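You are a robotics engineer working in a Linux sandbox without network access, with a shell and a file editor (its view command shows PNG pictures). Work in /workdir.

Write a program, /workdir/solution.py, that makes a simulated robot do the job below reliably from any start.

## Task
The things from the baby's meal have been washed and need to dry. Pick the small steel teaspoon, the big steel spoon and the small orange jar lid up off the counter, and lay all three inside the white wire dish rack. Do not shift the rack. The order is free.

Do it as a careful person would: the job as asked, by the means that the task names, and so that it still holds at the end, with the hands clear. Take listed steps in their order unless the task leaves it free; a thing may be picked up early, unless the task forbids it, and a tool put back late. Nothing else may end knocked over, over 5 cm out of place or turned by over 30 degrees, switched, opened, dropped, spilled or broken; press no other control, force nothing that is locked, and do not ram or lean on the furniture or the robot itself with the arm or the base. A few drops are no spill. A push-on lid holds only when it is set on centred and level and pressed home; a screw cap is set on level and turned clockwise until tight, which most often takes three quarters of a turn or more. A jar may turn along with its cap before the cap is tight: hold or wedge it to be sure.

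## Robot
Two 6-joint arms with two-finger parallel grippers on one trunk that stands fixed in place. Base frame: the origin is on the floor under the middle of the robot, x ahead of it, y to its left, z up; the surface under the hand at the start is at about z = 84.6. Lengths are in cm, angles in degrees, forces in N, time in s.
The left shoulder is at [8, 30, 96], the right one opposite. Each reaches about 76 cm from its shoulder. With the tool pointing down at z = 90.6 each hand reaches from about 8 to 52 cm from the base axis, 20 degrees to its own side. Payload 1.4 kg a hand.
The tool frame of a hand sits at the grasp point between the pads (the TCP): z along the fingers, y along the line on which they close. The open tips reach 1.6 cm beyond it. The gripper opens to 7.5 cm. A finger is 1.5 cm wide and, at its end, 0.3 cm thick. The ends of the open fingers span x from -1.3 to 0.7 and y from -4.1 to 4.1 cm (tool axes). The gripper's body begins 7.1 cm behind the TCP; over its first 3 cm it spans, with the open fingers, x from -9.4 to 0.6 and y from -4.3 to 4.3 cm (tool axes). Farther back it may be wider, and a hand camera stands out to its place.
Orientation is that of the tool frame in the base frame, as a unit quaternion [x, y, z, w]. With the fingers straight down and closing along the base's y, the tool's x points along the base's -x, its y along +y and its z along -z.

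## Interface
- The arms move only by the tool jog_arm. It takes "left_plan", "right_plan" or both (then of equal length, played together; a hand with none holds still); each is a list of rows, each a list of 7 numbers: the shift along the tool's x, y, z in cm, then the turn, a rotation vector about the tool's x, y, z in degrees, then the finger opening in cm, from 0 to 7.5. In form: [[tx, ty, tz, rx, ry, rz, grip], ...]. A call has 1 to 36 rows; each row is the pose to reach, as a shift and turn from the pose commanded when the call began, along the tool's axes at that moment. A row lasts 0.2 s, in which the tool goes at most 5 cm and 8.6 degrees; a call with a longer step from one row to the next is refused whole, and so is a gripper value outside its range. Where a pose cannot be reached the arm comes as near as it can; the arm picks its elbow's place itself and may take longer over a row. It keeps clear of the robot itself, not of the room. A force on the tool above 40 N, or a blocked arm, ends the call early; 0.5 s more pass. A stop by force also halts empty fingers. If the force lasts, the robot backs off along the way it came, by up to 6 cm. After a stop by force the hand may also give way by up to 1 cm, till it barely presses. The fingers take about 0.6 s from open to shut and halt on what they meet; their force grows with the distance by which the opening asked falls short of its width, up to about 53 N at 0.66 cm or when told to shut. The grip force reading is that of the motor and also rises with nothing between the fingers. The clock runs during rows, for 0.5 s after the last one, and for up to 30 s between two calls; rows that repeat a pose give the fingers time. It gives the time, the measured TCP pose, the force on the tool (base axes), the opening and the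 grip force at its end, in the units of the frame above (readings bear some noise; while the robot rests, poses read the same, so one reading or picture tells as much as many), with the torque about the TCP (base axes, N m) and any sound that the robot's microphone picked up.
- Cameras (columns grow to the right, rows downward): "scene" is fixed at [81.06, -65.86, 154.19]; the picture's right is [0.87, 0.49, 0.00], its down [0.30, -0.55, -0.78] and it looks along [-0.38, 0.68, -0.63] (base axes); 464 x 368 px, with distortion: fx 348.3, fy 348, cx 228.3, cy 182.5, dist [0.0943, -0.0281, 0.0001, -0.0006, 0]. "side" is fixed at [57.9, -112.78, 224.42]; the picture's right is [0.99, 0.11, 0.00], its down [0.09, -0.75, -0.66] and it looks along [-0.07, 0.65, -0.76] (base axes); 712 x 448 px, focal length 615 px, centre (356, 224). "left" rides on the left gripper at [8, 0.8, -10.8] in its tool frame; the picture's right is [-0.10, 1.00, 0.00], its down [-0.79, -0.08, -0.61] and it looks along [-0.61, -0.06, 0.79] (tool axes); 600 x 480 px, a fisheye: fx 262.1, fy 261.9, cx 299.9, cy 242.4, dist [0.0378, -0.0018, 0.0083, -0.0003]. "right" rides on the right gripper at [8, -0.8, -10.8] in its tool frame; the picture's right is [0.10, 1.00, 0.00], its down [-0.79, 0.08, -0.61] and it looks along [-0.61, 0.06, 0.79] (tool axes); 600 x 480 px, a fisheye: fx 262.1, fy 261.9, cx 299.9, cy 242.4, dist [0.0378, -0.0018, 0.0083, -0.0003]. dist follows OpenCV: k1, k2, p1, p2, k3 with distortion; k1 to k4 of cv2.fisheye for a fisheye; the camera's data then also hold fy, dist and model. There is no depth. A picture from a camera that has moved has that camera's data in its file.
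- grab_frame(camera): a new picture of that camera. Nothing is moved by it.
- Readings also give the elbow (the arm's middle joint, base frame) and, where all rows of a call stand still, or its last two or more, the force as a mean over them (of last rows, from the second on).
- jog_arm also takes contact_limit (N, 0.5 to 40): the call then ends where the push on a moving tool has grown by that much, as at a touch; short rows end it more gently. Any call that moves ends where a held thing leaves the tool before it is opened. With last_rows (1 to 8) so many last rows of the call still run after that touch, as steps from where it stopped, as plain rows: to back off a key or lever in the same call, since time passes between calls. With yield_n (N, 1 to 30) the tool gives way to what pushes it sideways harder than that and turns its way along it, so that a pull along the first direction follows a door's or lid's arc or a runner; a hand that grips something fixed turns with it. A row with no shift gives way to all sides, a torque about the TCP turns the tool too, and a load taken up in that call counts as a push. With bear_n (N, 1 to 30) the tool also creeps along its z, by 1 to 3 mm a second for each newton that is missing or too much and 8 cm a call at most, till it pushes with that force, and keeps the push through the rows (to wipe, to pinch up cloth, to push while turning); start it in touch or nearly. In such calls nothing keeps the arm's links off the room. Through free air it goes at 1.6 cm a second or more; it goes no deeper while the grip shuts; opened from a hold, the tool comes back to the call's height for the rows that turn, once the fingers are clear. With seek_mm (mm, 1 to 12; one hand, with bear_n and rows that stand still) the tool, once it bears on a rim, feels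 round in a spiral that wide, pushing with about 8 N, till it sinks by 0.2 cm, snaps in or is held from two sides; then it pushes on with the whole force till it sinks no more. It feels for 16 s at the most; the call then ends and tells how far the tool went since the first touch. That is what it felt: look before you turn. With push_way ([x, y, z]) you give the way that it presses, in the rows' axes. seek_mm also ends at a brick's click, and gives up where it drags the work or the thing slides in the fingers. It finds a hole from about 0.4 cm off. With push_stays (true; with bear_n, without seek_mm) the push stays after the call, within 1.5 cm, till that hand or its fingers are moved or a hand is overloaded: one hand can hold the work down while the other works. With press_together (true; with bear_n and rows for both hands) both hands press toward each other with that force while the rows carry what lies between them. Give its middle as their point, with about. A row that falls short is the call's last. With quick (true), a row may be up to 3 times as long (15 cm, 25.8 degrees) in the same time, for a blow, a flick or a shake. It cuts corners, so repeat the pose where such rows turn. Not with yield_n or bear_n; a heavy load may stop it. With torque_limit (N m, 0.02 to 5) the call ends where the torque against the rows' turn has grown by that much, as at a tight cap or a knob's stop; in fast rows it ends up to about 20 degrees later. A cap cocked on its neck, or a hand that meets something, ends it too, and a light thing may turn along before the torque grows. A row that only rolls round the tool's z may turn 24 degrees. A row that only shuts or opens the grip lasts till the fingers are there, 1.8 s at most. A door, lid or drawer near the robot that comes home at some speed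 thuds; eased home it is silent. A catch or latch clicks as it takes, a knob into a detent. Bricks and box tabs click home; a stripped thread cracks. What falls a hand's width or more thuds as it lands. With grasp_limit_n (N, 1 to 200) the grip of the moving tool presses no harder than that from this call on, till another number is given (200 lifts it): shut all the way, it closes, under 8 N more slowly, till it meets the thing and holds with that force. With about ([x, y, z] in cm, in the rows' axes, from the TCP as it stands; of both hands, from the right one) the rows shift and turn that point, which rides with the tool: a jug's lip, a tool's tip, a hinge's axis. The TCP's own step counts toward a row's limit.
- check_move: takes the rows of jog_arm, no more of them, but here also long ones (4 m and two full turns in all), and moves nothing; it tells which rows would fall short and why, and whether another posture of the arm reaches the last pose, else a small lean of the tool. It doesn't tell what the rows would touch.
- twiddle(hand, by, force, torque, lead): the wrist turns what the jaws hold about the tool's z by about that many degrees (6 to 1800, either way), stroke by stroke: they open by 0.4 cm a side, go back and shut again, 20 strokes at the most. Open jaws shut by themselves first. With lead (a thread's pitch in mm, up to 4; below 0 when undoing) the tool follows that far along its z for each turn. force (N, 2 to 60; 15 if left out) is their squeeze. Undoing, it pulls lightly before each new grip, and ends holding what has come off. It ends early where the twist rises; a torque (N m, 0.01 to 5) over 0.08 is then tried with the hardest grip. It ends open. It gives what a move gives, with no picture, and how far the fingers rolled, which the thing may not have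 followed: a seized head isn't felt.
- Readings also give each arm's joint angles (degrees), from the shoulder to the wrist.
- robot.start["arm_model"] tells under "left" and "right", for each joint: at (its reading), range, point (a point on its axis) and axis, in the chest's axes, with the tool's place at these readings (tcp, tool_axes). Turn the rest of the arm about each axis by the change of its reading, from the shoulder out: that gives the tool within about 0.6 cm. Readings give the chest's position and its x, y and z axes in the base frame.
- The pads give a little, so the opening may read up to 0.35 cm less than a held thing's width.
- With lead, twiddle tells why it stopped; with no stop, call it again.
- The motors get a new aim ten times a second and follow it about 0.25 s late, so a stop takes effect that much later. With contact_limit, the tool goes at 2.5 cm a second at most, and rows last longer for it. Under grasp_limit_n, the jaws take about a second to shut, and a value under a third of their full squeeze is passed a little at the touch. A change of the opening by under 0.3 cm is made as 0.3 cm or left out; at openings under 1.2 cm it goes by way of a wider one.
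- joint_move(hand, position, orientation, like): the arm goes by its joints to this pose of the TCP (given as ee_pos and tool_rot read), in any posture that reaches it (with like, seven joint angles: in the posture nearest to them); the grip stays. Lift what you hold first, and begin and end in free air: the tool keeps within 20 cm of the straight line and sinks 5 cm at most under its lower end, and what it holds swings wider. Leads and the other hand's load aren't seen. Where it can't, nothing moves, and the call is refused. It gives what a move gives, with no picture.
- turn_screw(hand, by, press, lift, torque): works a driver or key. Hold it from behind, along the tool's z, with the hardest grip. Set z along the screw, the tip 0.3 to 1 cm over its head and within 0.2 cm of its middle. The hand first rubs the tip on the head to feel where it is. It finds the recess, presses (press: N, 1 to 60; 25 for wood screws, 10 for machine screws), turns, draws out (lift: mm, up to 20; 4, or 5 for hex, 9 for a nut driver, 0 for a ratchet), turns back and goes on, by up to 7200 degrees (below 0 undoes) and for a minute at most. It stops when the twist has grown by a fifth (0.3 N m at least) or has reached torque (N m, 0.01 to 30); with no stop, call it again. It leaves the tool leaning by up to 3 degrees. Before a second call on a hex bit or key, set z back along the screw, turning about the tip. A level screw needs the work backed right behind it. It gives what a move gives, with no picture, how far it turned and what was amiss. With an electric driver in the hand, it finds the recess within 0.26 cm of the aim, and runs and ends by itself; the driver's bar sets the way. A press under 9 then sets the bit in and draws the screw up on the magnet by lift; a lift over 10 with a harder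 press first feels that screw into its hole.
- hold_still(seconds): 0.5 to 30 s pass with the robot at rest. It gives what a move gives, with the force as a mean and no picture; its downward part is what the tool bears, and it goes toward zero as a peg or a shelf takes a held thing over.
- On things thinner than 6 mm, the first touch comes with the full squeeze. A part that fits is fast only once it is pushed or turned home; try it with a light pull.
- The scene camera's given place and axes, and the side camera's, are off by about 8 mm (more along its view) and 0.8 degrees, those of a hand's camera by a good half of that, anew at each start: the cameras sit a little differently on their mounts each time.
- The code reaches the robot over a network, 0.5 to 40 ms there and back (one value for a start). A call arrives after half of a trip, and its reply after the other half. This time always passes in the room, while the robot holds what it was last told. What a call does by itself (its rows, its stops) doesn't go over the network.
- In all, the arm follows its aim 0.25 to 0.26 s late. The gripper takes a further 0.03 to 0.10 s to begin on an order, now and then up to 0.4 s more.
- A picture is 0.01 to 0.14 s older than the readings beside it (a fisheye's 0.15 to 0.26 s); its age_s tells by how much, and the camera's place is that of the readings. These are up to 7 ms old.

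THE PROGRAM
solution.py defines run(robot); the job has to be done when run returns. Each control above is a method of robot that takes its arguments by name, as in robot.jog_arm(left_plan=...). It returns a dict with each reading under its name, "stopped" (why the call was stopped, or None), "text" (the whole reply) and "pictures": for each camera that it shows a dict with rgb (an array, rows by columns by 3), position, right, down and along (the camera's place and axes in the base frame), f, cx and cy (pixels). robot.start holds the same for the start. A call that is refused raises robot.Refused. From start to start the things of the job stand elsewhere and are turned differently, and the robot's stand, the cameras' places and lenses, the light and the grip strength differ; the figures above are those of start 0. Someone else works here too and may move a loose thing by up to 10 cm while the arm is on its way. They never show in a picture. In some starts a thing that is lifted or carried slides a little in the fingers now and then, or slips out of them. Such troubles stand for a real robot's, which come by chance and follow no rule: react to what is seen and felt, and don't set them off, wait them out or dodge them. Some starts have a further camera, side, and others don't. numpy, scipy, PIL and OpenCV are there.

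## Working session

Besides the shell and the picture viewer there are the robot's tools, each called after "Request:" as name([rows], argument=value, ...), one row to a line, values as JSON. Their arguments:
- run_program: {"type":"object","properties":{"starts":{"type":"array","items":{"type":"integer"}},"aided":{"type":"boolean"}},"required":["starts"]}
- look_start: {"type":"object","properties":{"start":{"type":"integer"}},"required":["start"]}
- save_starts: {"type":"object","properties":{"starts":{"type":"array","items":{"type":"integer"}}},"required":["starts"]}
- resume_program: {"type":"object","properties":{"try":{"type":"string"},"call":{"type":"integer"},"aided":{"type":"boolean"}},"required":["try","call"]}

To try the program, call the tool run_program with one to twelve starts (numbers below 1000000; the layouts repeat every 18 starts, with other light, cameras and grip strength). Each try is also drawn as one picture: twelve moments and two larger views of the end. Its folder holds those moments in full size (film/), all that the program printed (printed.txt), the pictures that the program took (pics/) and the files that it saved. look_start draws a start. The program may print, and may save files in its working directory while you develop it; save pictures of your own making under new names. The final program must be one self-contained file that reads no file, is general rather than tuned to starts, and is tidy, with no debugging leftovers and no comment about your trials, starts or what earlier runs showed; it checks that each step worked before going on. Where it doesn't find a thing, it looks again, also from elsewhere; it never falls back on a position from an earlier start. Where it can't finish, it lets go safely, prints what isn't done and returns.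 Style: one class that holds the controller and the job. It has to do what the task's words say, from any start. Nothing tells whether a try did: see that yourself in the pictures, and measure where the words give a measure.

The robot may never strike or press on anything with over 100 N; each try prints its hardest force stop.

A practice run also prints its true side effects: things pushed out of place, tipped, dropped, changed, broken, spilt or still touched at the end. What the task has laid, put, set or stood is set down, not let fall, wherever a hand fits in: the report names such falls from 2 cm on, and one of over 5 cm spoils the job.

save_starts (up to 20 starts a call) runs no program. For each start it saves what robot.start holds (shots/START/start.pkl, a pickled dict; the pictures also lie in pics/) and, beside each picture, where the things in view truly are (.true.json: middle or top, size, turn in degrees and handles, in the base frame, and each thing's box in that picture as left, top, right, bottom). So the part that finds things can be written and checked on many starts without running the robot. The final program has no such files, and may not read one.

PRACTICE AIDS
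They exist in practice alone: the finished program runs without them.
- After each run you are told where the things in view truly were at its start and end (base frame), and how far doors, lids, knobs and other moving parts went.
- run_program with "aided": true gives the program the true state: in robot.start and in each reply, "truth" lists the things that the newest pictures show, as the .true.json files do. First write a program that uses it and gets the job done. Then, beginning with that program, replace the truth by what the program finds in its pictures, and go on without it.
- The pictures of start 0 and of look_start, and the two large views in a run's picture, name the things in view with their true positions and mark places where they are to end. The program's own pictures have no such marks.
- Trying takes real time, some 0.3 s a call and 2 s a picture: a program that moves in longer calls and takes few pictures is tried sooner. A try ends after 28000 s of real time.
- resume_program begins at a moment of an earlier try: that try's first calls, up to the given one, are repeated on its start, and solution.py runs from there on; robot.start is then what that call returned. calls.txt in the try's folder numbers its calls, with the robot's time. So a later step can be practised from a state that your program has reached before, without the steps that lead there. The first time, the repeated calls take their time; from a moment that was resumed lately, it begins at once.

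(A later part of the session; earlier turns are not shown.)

Request:
run_program(starts=[109,110,111,112,113,114,115,116,117,118,119,120])

```text
start 109: the program ran to its end; ended at 437 s after 151 calls; force stops 0; side effects: none; picture: runs/023_start109/film.png
truly, at the start (base frame, cm): teaspoon middle [46.8, -4.3, 85.4], turned -93.0 degrees; dish rack middle [54.2, 15.8, 91.0], turned -93.0 degrees; spoon middle [47.9, -20.6, 85.6], turned -151.0 degrees; lid middle [57.8, -5.9, 85.3], turned -93.0 degrees; baby bottle middle [70.0, -21.3, 89.3], turned -118.0 degrees; jar lid middle [68.6, -12.4, 85.4], turned -93.0 degrees; electric kettle middle [70.6, -44.5, 94.4], turned -134.0 degrees; kettle switch middle [65.0, -50.2, 103.5], turned to 0.0 degrees (shut 0.0, open 12.0); baby bottle hood middle [76.8, -26.1, 88.1], turned -73.0 degrees; teal teat ring middle [76.8, -26.1, 87.4], turned -73.0 degrees; kettle lid middle [72.5, -42.6, 103.2], turned to -0.0 degrees (shut 0.0, open 80.0); onion end middle [60.3, 53.0, 86.5], turned -23.0 degrees; milk powder jar middle [72.4, -3.5, 89.4], turned -93.0 degrees; measuring scoop middle [74.5, -3.9, 88.8], turned 176.0 degrees
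truly, at the end (base frame, cm): teaspoon middle [45.3, 8.2, 87.8], turned 79.0 degrees; dish rack middle [54.2, 15.8, 91.0], turned -93.0 degrees; spoon middle [51.4, 14.9, 88.0], turned -97.0 degrees; lid middle [47.5, 27.9, 87.7], turned 25.0 degrees; kettle switch middle [65.0, -50.2, 103.5], turned to 0.0 degrees (shut 0.0, open 12.0); onion end middle [60.3, 53.0, 86.5], turned -23.0 degrees; kettle lid middle [72.5, -42.6, 103.2], turned to -0.0 degrees (shut 0.0, open 80.0); chopping board middle [66.0, 55.4, 85.3], turned -92.0 degrees; lemon peel middle [68.5, 52.6, 86.5], turned -68.0 degrees; electric kettle middle [70.6, -44.5, 94.4], turned -134.0 degrees
truly, parts that move: kettle switch turns from 0 (shut) to 12 (open) degrees: 0 at the start, 0 to 0 on the way, 0 at the end; kettle lid turns from 0 (shut) to 80 (open) degrees: -0 at the start, -0 to -0 on the way, -0 at the end; right middle cupboard door turns from 0 (shut) to 92 (open) degrees: 0 at the start, 0 to 0 on the way, 0 at the end; left middle cupboard door turns from 0 (shut) to 92 (open) degrees: 0 at the start, 0 to 0 on the way, 0 at the end

start 110: the program ran to its end; ended at 516 s after 165 calls; force stops 0; side effects: none; picture: runs/023_start110/film.png
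truly, at the start (base frame, cm): teaspoon middle [50.2, -6.6, 85.0], turned 18.0 degrees; dish rack middle [59.1, 17.1, 90.6], turned -95.0 degrees; spoon middle [53.3, -23.1, 85.2], turned 54.0 degrees; lid middle [61.8, -4.7, 84.9], turned -95.0 degrees; baby bottle middle [73.4, -20.6, 88.9], turned -120.0 degrees; electric kettle middle [73.1, -43.8, 94.0], turned -136.0 degrees; kettle switch middle [67.3, -49.3, 103.1], turned to 0.0 degrees (shut 0.0, open 12.0); jar lid middle [72.4, -11.6, 85.0], turned -95.0 degrees; kettle lid middle [75.1, -42.0, 102.8], turned to -0.0 degrees (shut 0.0, open 80.0); baby bottle hood middle [80.0, -25.7, 87.7], turned -75.0 degrees; teal teat ring middle [80.0, -25.7, 87.0], turned -75.0 degrees; onion end middle [66.7, 54.1, 86.1], turned -25.0 degrees
truly, at the end (base frame, cm): teaspoon middle [53.9, 26.7, 87.5], turned 75.0 degrees; dish rack middle [59.1, 17.1, 90.6], turned -96.0 degrees; spoon middle [50.1, 9.6, 87.6], turned -123.0 degrees; lid middle [52.6, 3.7, 87.3], turned -134.0 degrees; kettle switch middle [67.3, -49.3, 103.1], turned to 0.0 degrees (shut 0.0, open 12.0); kettle lid middle [75.1, -42.0, 102.8], turned to -0.0 degrees (shut 0.0, open 80.0); onion end middle [66.7, 54.1, 86.1], turned -25.0 degrees
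truly, parts that move: kettle switch turns from 0 (shut) to 12 (open) degrees: 0 at the start, 0 to 0 on the way, 0 at the end; kettle lid turns from 0 (shut) to 80 (open) degrees: -0 at the start, -0 to -0 on the way, -0 at the end; right middle cupboard door turns from 0 (shut) to 92 (open) degrees: 0 at the start, 0 to 0 on the way, 0 at the end; left middle cupboard door turns from 0 (shut) to 92 (open) degrees: 0 at the start, 0 to 0 on the way, 0 at the end
the spoon slipped out of the hand

start 111: the program ran to its end; ended at 361 s after 117 calls; force stops 0; side effects: none; picture: runs/023_start111/film.png
truly, at the start (base frame, cm): teaspoon middle [44.1, -8.9, 86.3], turned 12.0 degrees; dish rack middle [51.5, 18.2, 92.0], turned -87.0 degrees; spoon middle [50.5, -19.1, 86.6], turned -149.0 degrees; lid middle [57.4, -3.0, 86.3], turned -87.0 degrees; baby bottle middle [71.3, -17.0, 90.3], turned -112.0 degrees; onion end middle [53.4, 55.8, 87.5], turned -17.0 degrees; jar lid middle [68.9, -8.3, 86.4], turned -87.0 degrees; electric kettle middle [74.4, -40.0, 95.3], turned -128.0 degrees; kettle switch middle [69.5, -46.3, 104.5], turned to 0.0 degrees (shut 0.0, open 12.0); baby bottle hood middle [78.5, -21.1, 89.1], turned -67.0 degrees; teal teat ring middle [78.5, -21.1, 88.4], turned -67.0 degrees; kettle lid middle [76.2, -37.8, 104.2], turned to -0.0 degrees (shut 0.0, open 80.0); chopping board middle [58.9, 58.8, 86.3], turned -85.0 degrees; lemon peel middle [61.7, 56.3, 87.5], turned -62.0 degrees; tumbler middle [53.7, -12.2, 52.1], turned -87.0 degrees; milk powder jar middle [71.7, 1.0, 90.4], turned -87.0 degrees
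truly, at the end (base frame, cm): teaspoon middle [45.4, 27.5, 88.8], turned 84.0 degrees; dish rack middle [51.5, 18.2, 92.0], turned -87.0 degrees; spoon middle [49.1, 10.8, 89.0], turned -102.0 degrees; lid middle [44.7, 17.2, 88.7], turned -86.0 degrees; onion end middle [53.4, 55.8, 87.5], turned -17.0 degrees; kettle switch middle [69.5, -46.3, 104.5], turned to 0.0 degrees (shut 0.0, open 12.0); chopping board middle [58.9, 58.8, 86.3], turned -85.0 degrees; lemon peel middle [61.7, 56.3, 87.5], turned -62.0 degrees; kettle lid middle [76.2, -37.8, 104.2], turned to -0.0 degrees (shut 0.0, open 80.0)
truly, parts that move: kettle switch turns from 0 (shut) to 12 (open) degrees: 0 at the start, 0 to 0 on the way, 0 at the end; kettle lid turns from 0 (shut) to 80 (open) degrees: -0 at the start, -0 to -0 on the way, -0 at the end; right middle cupboard door turns from 0 (shut) to 92 (open) degrees: 11.4 at the start, 11.4 to 11.4 on the way, 11.4 at the end; left middle cupboard door turns from 0 (shut) to 92 (open) degrees: 0 at the start, 0 to 0 on the way, 0 at the end

start 112: the program ran to its end; ended at 514 s after 162 calls; force stops 0; side effects: none; picture: runs/023_start112/film.png
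truly, at the start (base frame, cm): teaspoon middle [45.0, 1.0, 86.6], turned -88.0 degrees; dish rack middle [50.4, 21.8, 92.1], turned -88.0 degrees; spoon middle [51.7, -19.8, 86.8], turned 109.0 degrees; lid middle [56.0, 0.5, 86.5], turned -88.0 degrees; electric kettle middle [72.5, -36.7, 95.5], turned -129.0 degrees; baby bottle middle [69.7, -13.7, 90.5], turned -113.0 degrees; kettle switch middle [67.6, -42.9, 104.7], turned to 0.0 degrees (shut 0.0, open 12.0); onion end middle [52.9, 59.4, 87.7], turned -18.0 degrees; jar lid middle [67.4, -4.9, 86.5], turned -88.0 degrees; kettle lid middle [74.3, -34.6, 104.3], turned to -0.0 degrees (shut 0.0, open 80.0); baby bottle hood middle [76.9, -17.8, 89.2], turned -68.0 degrees; teal teat ring middle [76.9, -17.8, 88.6], turned -68.0 degrees; chopping board middle [58.3, 62.3, 86.5], turned -86.0 degrees; lemon peel middle [61.1, 59.7, 87.7], turned -63.0 degrees; narrow cupboard door middle [41.3, -39.6, 46.5], turned to 0.0 degrees (shut 0.0, open 92.0)
truly, at the end (base frame, cm): teaspoon middle [44.7, 27.8, 89.2], turned -106.0 degrees; dish rack middle [50.4, 21.8, 92.1], turned -88.0 degrees; spoon middle [43.6, 14.5, 89.2], turned -90.0 degrees; lid middle [42.6, 36.8, 88.9], turned -79.0 degrees; kettle switch middle [67.6, -42.9, 104.7], turned to 0.0 degrees (shut 0.0, open 12.0); onion end middle [52.9, 59.4, 87.7], turned -18.0 degrees; kettle lid middle [74.3, -34.6, 104.3], turned to -0.0 degrees (shut 0.0, open 80.0); lemon peel middle [61.1, 59.7, 87.7], turned -63.0 degrees; chopping board middle [58.3, 62.3, 86.5], turned -86.0 degrees; electric kettle middle [72.5, -36.7, 95.5], turned -129.0 degrees
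truly, parts that move: kettle switch turns from 0 (shut) to 12 (open) degrees: 0 at the start, 0 to 0 on the way, 0 at the end; kettle lid turns from 0 (shut) to 80 (open) degrees: -0 at the start, -0 to -0 on the way, -0 at the end; narrow cupboard door turns from 0 (shut) to 92 (open) degrees: 0 at the start, 0 to 0 on the way, 0 at the end; right middle cupboard door turns from 0 (shut) to 92 (open) degrees: 0 at the start, 0 to 0 on the way, 0 at the end
the spoon does not show where it was

start 113: the program ran to its end; ended at 443 s after 132 calls; force stops 0; side effects: none; picture: runs/023_start113/film.png
truly, at the start (base frame, cm): teaspoon middle [43.3, -2.9, 86.2], turned 176.0 degrees; dish rack middle [52.8, 18.9, 91.8], turned -94.0 degrees; spoon middle [46.6, -26.6, 86.4], turned 129.0 degrees; lid middle [56.2, -2.9, 86.1], turned -94.0 degrees; baby bottle middle [68.2, -18.4, 90.1], turned -119.0 degrees; electric kettle middle [68.7, -41.6, 95.2], turned -135.0 degrees; jar lid middle [66.9, -9.5, 86.2], turned -94.0 degrees; onion end middle [59.2, 56.0, 87.3], turned -24.0 degrees; baby bottle hood middle [75.0, -23.3, 88.9], turned -74.0 degrees; teal teat ring middle [75.0, -23.3, 88.2], turned -74.0 degrees; kettle lid middle [70.6, -39.7, 104.0], turned to -0.0 degrees (shut 0.0, open 80.0); chopping board middle [64.9, 58.3, 86.1], turned -92.0 degrees; lemon peel middle [67.5, 55.5, 87.3], turned -69.0 degrees; milk powder jar middle [70.8, -0.6, 90.2], turned -94.0 degrees; measuring scoop middle [72.9, -1.0, 89.6], turned 175.0 degrees; tumbler middle [51.4, -11.6, 51.9], turned -94.0 degrees
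truly, at the end (base frame, cm): teaspoon middle [49.3, 9.7, 88.6], turned 93.0 degrees; dish rack middle [52.8, 18.9, 91.8], turned -94.0 degrees; spoon middle [45.2, 11.7, 88.8], turned 86.0 degrees; lid middle [46.4, 30.5, 88.5], turned -8.0 degrees; kettle switch middle [63.1, -47.3, 104.3], turned to 0.0 degrees (shut 0.0, open 12.0); kettle lid middle [70.6, -39.7, 104.0], turned to -0.0 degrees (shut 0.0, open 80.0); onion end middle [59.2, 56.0, 87.3], turned -24.0 degrees; electric kettle middle [68.7, -41.6, 95.2], turned -135.0 degrees; baby bottle middle [68.2, -18.4, 90.1], turned -119.0 degrees; chopping board middle [64.9, 58.3, 86.1], turned -92.0 degrees; lemon peel middle [67.5, 55.5, 87.3], turned -69.0 degrees
truly, parts that move: kettle lid turns from 0 (shut) to 80 (open) degrees: -0 at the start, -0 to -0 on the way, -0 at the end; left middle cupboard door turns from 0 (shut) to 92 (open) degrees: 0 at the start, 0 to 0 on the way, 0 at the end; kettle switch turns from 0 (shut) to 12 (open) degrees: 0 at the start, 0 to 0 on the way, 0 at the end; right middle cupboard door turns from 0 (shut) to 92 (open) degrees: 15.6 at the start, 15.6 to 15.6 on the way, 15.6 at the end
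the spoon does not show where it was

start 114: the program ran to its end; ended at 285 s after 97 calls; force stops 0; side effects: none; picture: runs/023_start114/film.png
truly, at the start (base frame, cm): teaspoon middle [47.9, -3.2, 86.7], turned -158.0 degrees; dish rack middle [54.5, 23.3, 92.2], turned -89.0 degrees; spoon middle [49.7, -14.7, 86.8], turned -30.0 degrees; lid middle [59.7, 1.9, 86.6], turned -89.0 degrees; electric kettle middle [75.3, -35.6, 95.6], turned -130.0 degrees; kettle switch middle [70.2, -41.7, 104.8], turned to 0.0 degrees (shut 0.0, open 12.0); baby bottle middle [73.0, -12.6, 90.6], turned -114.0 degrees; jar lid middle [70.9, -3.8, 86.6], turned -89.0 degrees; kettle lid middle [77.1, -33.6, 104.4], turned to -0.0 degrees (shut 0.0, open 80.0); teal teat ring middle [80.1, -16.9, 88.7], turned -69.0 degrees; baby bottle hood middle [80.1, -16.9, 89.3], turned -69.0 degrees; narrow cupboard door middle [44.1, -37.9, 46.6], turned to 0.0 degrees (shut 0.0, open 92.0); cereal bowl middle [60.1, 24.9, 56.1], turned -100.0 degrees
truly, at the end (base frame, cm): teaspoon middle [49.2, 32.7, 89.1], turned -92.0 degrees; dish rack middle [54.5, 23.3, 92.2], turned -89.0 degrees; spoon middle [44.6, 16.6, 89.3], turned -84.0 degrees; lid middle [49.4, 22.3, 89.0], turned -96.0 degrees; kettle switch middle [70.2, -41.7, 104.8], turned to 0.0 degrees (shut 0.0, open 12.0); onion end middle [57.8, 60.9, 87.8], turned -19.0 degrees; kettle lid middle [77.1, -33.6, 104.4], turned to -0.0 degrees (shut 0.0, open 80.0)
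truly, parts that move: kettle switch turns from 0 (shut) to 12 (open) degrees: 0 at the start, 0 to 0 on the way, 0 at the end; kettle lid turns from 0 (shut) to 80 (open) degrees: -0 at the start, -0 to -0 on the way, -0 at the end; narrow cupboard door turns from 0 (shut) to 92 (open) degrees: 0 at the start, 0 to 0 on the way, 0 at the end; right middle cupboard door turns from 0 (shut) to 92 (open) degrees: 17.7 at the start, 17.7 to 17.7 on the way, 17.7 at the end; left middle cupboard door turns from 0 (shut) to 92 (open) degrees: 0 at the start, 0 to 0 on the way, 0 at the end

start 115: the program ran to its end; ended at 564 s after 178 calls; force stops 0; side effects: none; picture: runs/023_start115/film.png
truly, at the start (base frame, cm): teaspoon middle [56.0, -6.3, 86.4], turned 7.0 degrees; dish rack middle [54.7, 22.1, 92.0], turned -84.0 degrees; spoon middle [53.9, -20.7, 86.6], turned -128.0 degrees; lid middle [61.8, 1.2, 86.3], turned -84.0 degrees; onion end middle [54.7, 59.8, 87.5], turned -14.0 degrees; baby bottle middle [76.4, -12.0, 90.3], turned -109.0 degrees; kettle switch middle [76.2, -41.3, 104.5], turned to 0.0 degrees (shut 0.0, open 12.0); electric kettle middle [80.7, -34.7, 95.4], turned -125.0 degrees; jar lid middle [73.5, -3.4, 86.4], turned -84.0 degrees; chopping board middle [60.0, 63.1, 86.3], turned -82.0 degrees; narrow cupboard door middle [49.8, -39.8, 46.4], turned to 0.0 degrees (shut 0.0, open 92.0); lemon peel middle [62.9, 60.7, 87.5], turned -59.0 degrees
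truly, at the end (base frame, cm): teaspoon middle [48.6, 31.4, 88.8], turned 81.0 degrees; dish rack middle [54.7, 22.1, 92.0], turned -84.0 degrees; spoon middle [44.0, 21.0, 89.0], turned 89.0 degrees; lid middle [49.8, 21.1, 88.7], turned -85.0 degrees; onion end middle [54.7, 59.8, 87.5], turned -14.0 degrees; kettle switch middle [76.2, -41.3, 104.5], turned to 0.0 degrees (shut 0.0, open 12.0); chopping board middle [60.0, 63.1, 86.3], turned -82.0 degrees; lemon peel middle [62.9, 60.7, 87.5], turned -59.0 degrees
truly, parts that move: kettle switch turns from 0 (shut) to 12 (open) degrees: 0 at the start, 0 to 0 on the way, 0 at the end; narrow cupboard door turns from 0 (shut) to 92 (open) degrees: 0 at the start, 0 to 0 on the way, 0 at the end; kettle lid turns from 0 (shut) to 80 (open) degrees: -0 at the start, -0 to -0 on the way, -0 at the end; right middle cupboard door turns from 0 (shut) to 92 (open) degrees: 12.9 at the start, 12.9 to 12.9 on the way, 12.9 at the end
the spoon does not show where it was

start 116: the program ran to its end; ended at 252 s after 92 calls; force stops 0; side effects: none; picture: runs/023_start116/film.png
truly, at the start (base frame, cm): teaspoon middle [40.3, -14.3, 85.5], turned -161.0 degrees; dish rack middle [50.6, 12.8, 91.0], turned -94.0 degrees; spoon middle [47.1, -34.6, 85.6], turned 73.0 degrees; lid middle [53.7, -9.0, 85.3], turned -94.0 degrees; onion end middle [57.4, 49.9, 86.5], turned -24.0 degrees; baby bottle middle [65.6, -24.6, 89.3], turned -119.0 degrees; chopping board middle [63.2, 52.2, 85.3], turned -93.0 degrees; jar lid middle [64.4, -15.7, 85.4], turned -94.0 degrees; lemon peel middle [65.7, 49.3, 86.5], turned -69.0 degrees; electric kettle middle [65.7, -47.8, 94.4], turned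 -135.0 degrees; baby bottle hood middle [72.3, -29.6, 88.1], turned -74.0 degrees; teal teat ring middle [72.3, -29.6, 87.4], turned -74.0 degrees; kettle switch middle [60.0, -53.4, 103.6], turned to 0.0 degrees (shut 0.0, open 12.0); kettle lid middle [67.7, -45.9, 103.2], turned to -0.0 degrees (shut 0.0, open 80.0); milk powder jar middle [68.4, -6.9, 89.4], turned -94.0 degrees; measuring scoop middle [70.4, -7.3, 88.8], turned 175.0 degrees
truly, at the end (base frame, cm): teaspoon middle [47.6, 11.2, 87.9], turned -101.0 degrees; dish rack middle [50.6, 12.8, 91.0], turned -94.0 degrees; spoon middle [42.5, 7.3, 88.0], turned -66.0 degrees; lid middle [43.8, 18.7, 87.8], turned -103.0 degrees; kettle switch middle [60.0, -53.4, 103.6], turned to 0.0 degrees (shut 0.0, open 12.0); kettle lid middle [67.7, -45.9, 103.2], turned to -0.0 degrees (shut 0.0, open 80.0); onion end middle [57.4, 49.9, 86.5], turned -24.0 degrees; electric kettle middle [65.7, -47.8, 94.4], turned -135.0 degrees; chopping board middle [63.2, 52.2, 85.3], turned -93.0 degrees; lemon peel middle [65.7, 49.3, 86.5], turned -69.0 degrees; baby bottle middle [65.6, -24.6, 89.3], turned -119.0 degrees
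truly, parts that move: kettle switch turns from 0 (shut) to 12 (open) degrees: 0 at the start, 0 to 0 on the way, 0 at the end; kettle lid turns from 0 (shut) to 80 (open) degrees: -0 at the start, -0 to -0 on the way, -0 at the end; right middle cupboard door turns from 0 (shut) to 92 (open) degrees: 13.4 at the start, 13.4 to 13.4 on the way, 13.4 at the end

start 117: the program ran to its end; ended at 316 s after 98 calls; force stops 0; side effects: none; picture: runs/023_start117/film.png
truly, at the start (base frame, cm): teaspoon middle [43.2, -7.8, 86.4], turned 163.0 degrees; dish rack middle [51.4, 17.5, 92.0], turned -89.0 degrees; spoon middle [47.0, -18.9, 86.6], turned -150.0 degrees; lid middle [56.6, -3.9, 86.3], turned -89.0 degrees; baby bottle middle [70.0, -18.3, 90.3], turned -114.0 degrees; electric kettle middle [72.4, -41.4, 95.4], turned -130.0 degrees; jar lid middle [67.9, -9.5, 86.4], turned -89.0 degrees; onion end middle [54.5, 55.1, 87.5], turned -19.0 degrees; kettle switch middle [67.4, -47.5, 104.5], turned to 0.0 degrees (shut 0.0, open 12.0); baby bottle hood middle [77.2, -22.6, 89.1], turned -69.0 degrees; teal teat ring middle [77.2, -22.6, 88.4], turned -69.0 degrees; kettle lid middle [74.2, -39.3, 104.2], turned to -0.0 degrees (shut 0.0, open 80.0); chopping board middle [60.1, 57.9, 86.3], turned -87.0 degrees; milk powder jar middle [71.0, -0.3, 90.4], turned -89.0 degrees; lemon peel middle [62.8, 55.2, 87.5], turned -64.0 degrees; measuring scoop middle [73.1, -0.6, 89.8], turned -180.0 degrees
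truly, at the end (base frame, cm): teaspoon middle [42.7, 8.4, 88.8], turned 79.0 degrees; dish rack middle [51.4, 17.5, 92.0], turned -89.0 degrees; spoon middle [48.5, 16.4, 89.0], turned -93.0 degrees; lid middle [43.8, 19.4, 88.7], turned -84.0 degrees; onion end middle [54.5, 55.1, 87.5], turned -19.0 degrees; kettle switch middle [67.4, -47.5, 104.5], turned to 0.0 degrees (shut 0.0, open 12.0); kettle lid middle [74.2, -39.3, 104.2], turned to -0.0 degrees (shut 0.0, open 80.0); chopping board middle [60.1, 57.9, 86.3], turned -87.0 degrees; lemon peel middle [62.8, 55.2, 87.5], turned -64.0 degrees; electric kettle middle [72.4, -41.4, 95.4], turned -130.0 degrees
truly, parts that move: kettle switch turns from 0 (shut) to 12 (open) degrees: 0 at the start, 0 to 0 on the way, 0 at the end; kettle lid turns from 0 (shut) to 80 (open) degrees: -0 at the start, -0 to -0 on the way, -0 at the end; right middle cupboard door turns from 0 (shut) to 92 (open) degrees: 0 at the start, 0 to 0 on the way, 0 at the end
the teaspoon does not show where it was

start 118: the program ran to its end; ended at 284 s after 91 calls; force stops 0; side effects: none; picture: runs/023_start118/film.png
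truly, at the start (base frame, cm): teaspoon middle [48.4, -10.4, 86.4], turned -22.0 degrees; dish rack middle [53.7, 14.9, 92.0], turned -89.0 degrees; spoon middle [50.1, -25.8, 86.6], turned 131.0 degrees; lid middle [59.0, -6.4, 86.3], turned -89.0 degrees; onion end middle [56.8, 52.5, 87.5], turned -19.0 degrees; chopping board middle [62.3, 55.3, 86.3], turned -87.0 degrees; lemon peel middle [65.1, 52.7, 87.5], turned -64.0 degrees; baby bottle middle [72.4, -20.8, 90.3], turned -114.0 degrees; jar lid middle [70.3, -12.0, 86.4], turned -89.0 degrees; electric kettle middle [74.9, -43.9, 95.3], turned -130.0 degrees; kettle switch middle [69.8, -50.0, 104.5], turned to 0.0 degrees (shut 0.0, open 12.0); baby bottle hood middle [79.6, -25.1, 89.1], turned -69.0 degrees; teal teat ring middle [79.6, -25.1, 88.4], turned -69.0 degrees; plastic cup middle [56.6, -39.0, 52.5], turned -89.0 degrees; kettle lid middle [76.7, -41.8, 104.2], turned to -0.0 degrees (shut 0.0, open 80.0); milk powder jar middle [73.4, -2.9, 90.4], turned -89.0 degrees
truly, at the end (base frame, cm): teaspoon middle [46.5, 5.9, 88.8], turned -100.0 degrees; dish rack middle [53.7, 14.9, 92.0], turned -89.0 degrees; spoon middle [51.3, 12.7, 89.0], turned -93.0 degrees; lid middle [46.9, 17.0, 88.7], turned -89.0 degrees; onion end middle [56.8, 52.5, 87.5], turned -19.0 degrees; kettle switch middle [69.8, -50.0, 104.5], turned to 0.0 degrees (shut 0.0, open 12.0); chopping board middle [62.3, 55.3, 86.3], turned -87.0 degrees; lemon peel middle [65.1, 52.7, 87.5], turned -64.0 degrees; kettle lid middle [76.7, -41.8, 104.2], turned to -0.0 degrees (shut 0.0, open 80.0)
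truly, parts that move: kettle switch turns from 0 (shut) to 12 (open) degrees: 0 at the start, 0 to 0 on the way, 0 at the end; kettle lid turns from 0 (shut) to 80 (open) degrees: -0 at the start, -0 to -0 on the way, -0 at the end; left middle cupboard door turns from 0 (shut) to 92 (open) degrees: 0 at the start, 0 to 0 on the way, 0 at the end; right middle cupboard door turns from 0 (shut) to 92 (open) degrees: 17.6 at the start, 17.6 to 17.6 on the way, 17.6 at the end

start 119: the program ran to its end; ended at 288 s after 101 calls; force stops 0; side effects: none; picture: runs/023_start119/film.png
truly, at the start (base frame, cm): teaspoon middle [41.5, -9.4, 86.5], turned -28.0 degrees; dish rack middle [48.4, 17.8, 92.1], turned -85.0 degrees; spoon middle [48.3, -25.6, 86.7], turned 122.0 degrees; lid middle [55.1, -3.2, 86.4], turned -85.0 degrees; onion end middle [49.2, 55.5, 87.6], turned -15.0 degrees; baby bottle middle [69.3, -16.7, 90.4], turned -110.0 degrees; jar lid middle [66.7, -8.1, 86.5], turned -85.0 degrees; electric kettle middle [73.2, -39.6, 95.5], turned -126.0 degrees; kettle switch middle [68.6, -46.0, 104.7], turned to 0.0 degrees (shut 0.0, open 12.0); chopping board middle [54.5, 58.7, 86.4], turned -83.0 degrees; baby bottle hood middle [76.7, -20.5, 89.2], turned -65.0 degrees; teal teat ring middle [76.7, -20.5, 88.5], turned -65.0 degrees; lemon peel middle [57.4, 56.2, 87.6], turned -60.0 degrees; kettle lid middle [74.9, -37.4, 104.3], turned to -0.0 degrees (shut 0.0, open 80.0); plastic cup middle [54.7, -35.9, 52.6], turned -85.0 degrees; milk powder jar middle [69.2, 1.3, 90.5], turned -85.0 degrees
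truly, at the end (base frame, cm): teaspoon middle [40.6, 8.2, 89.0], turned -94.0 degrees; dish rack middle [48.4, 17.8, 92.1], turned -85.0 degrees; spoon middle [46.0, 14.8, 89.1], turned -90.0 degrees; lid middle [41.1, 19.6, 88.9], turned -78.0 degrees; onion end middle [49.2, 55.5, 87.6], turned -15.0 degrees; kettle switch middle [68.6, -46.0, 104.7], turned to 0.0 degrees (shut 0.0, open 12.0); chopping board middle [54.5, 58.7, 86.4], turned -83.0 degrees; lemon peel middle [57.4, 56.2, 87.6], turned -60.0 degrees; kettle lid middle [74.9, -37.4, 104.3], turned to -0.0 degrees (shut 0.0, open 80.0)
truly, parts that move: kettle switch turns from 0 (shut) to 12 (open) degrees: 0 at the start, 0 to 0 on the way, 0 at the end; kettle lid turns from 0 (shut) to 80 (open) degrees: -0 at the start, -0 to -0 on the way, -0 at the end; right middle cupboard door turns from 0 (shut) to 92 (open) degrees: 0 at the start, 0 to 0 on the way, 0 at the end

start 120: the program ran to its end; ended at 280 s after 90 calls; force stops 0; side effects: none; picture: runs/023_start120/film.png
truly, at the start (base frame, cm): teaspoon middle [45.4, 7.4, 86.2], turned -91.0 degrees; dish rack middle [52.0, 27.7, 91.8], turned -91.0 degrees; spoon middle [45.9, -15.6, 86.4], turned -73.0 degrees; lid middle [56.3, 6.1, 86.1], turned -91.0 degrees; kettle switch middle [65.2, -37.9, 104.3], turned to 0.0 degrees (shut 0.0, open 12.0); electric kettle middle [70.5, -32.0, 95.1], turned -132.0 degrees; kettle lid middle [72.4, -30.0, 104.0], turned to -0.0 degrees (shut 0.0, open 80.0); baby bottle middle [69.1, -8.8, 90.1], turned -116.0 degrees; baby bottle hood middle [76.0, -13.4, 88.9], turned -71.0 degrees; teal teat ring middle [76.0, -13.4, 88.2], turned -71.0 degrees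; jar lid middle [67.4, 0.1, 86.2], turned -91.0 degrees; onion end middle [56.8, 65.1, 87.3], turned -21.0 degrees; narrow cupboard door middle [39.2, -33.0, 46.2], turned to 0.0 degrees (shut 0.0, open 92.0)
truly, at the end (base frame, cm): teaspoon middle [42.4, 19.1, 88.6], turned 95.0 degrees; dish rack middle [52.0, 27.7, 91.8], turned -91.0 degrees; spoon middle [46.4, 23.0, 88.8], turned -79.0 degrees; lid middle [45.0, 39.0, 88.5], turned -45.0 degrees; kettle switch middle [65.2, -37.9, 104.3], turned to 0.0 degrees (shut 0.0, open 12.0); kettle lid middle [72.4, -30.0, 104.0], turned to -0.0 degrees (shut 0.0, open 80.0); onion end middle [56.8, 65.1, 87.3], turned -21.0 degrees; electric kettle middle [70.5, -32.0, 95.1], turned -132.0 degrees
truly, parts that move: kettle switch turns from 0 (shut) to 12 (open) degrees: 0 at the start, 0 to 0 on the way, 0 at the end; kettle lid turns from 0 (shut) to 80 (open) degrees: -0 at the start, -0 to -0 on the way, -0 at the end; narrow cupboard door turns from 0 (shut) to 92 (open) degrees: 0 at the start, 0 to 0 on the way, 0 at the end; right middle cupboard door turns from 0 (shut) to 92 (open) degrees: 0 at the start, 0 to 0 on the way, 0 at the end; left middle cupboard door turns from 0 (shut) to 92 (open) degrees: 0 at the start, 0 to 0 on the way, 0 at the end
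```

```bash
cd /workdir && wc -l src/* && cat dev/build.sh && ls runs | tail -15
```

```text
  145 src/10_geom.py
  152 src/20_rack.py
  239 src/30_things.py
   51 src/40_arm.py
   41 src/45_hand.py
  148 src/50_room.py
   53 src/55_counter.py
  187 src/60_plan.py
  525 src/80_job.py
 1541 total
cd /workdir; cat src/*.py > dev/lib.py; cp dev/lib.py solution.py
[ "$1" = dbg ] && cat dev/debug.py >> solution.py
python3 -c "import solution" && wc -l solution.py
020_start103
021_start103
022_start103
023_start109
023_start110
023_start111
023_start112
023_start113
023_start114
023_start115
023_start116
023_start117
023_start118
023_start119
023_start120
```

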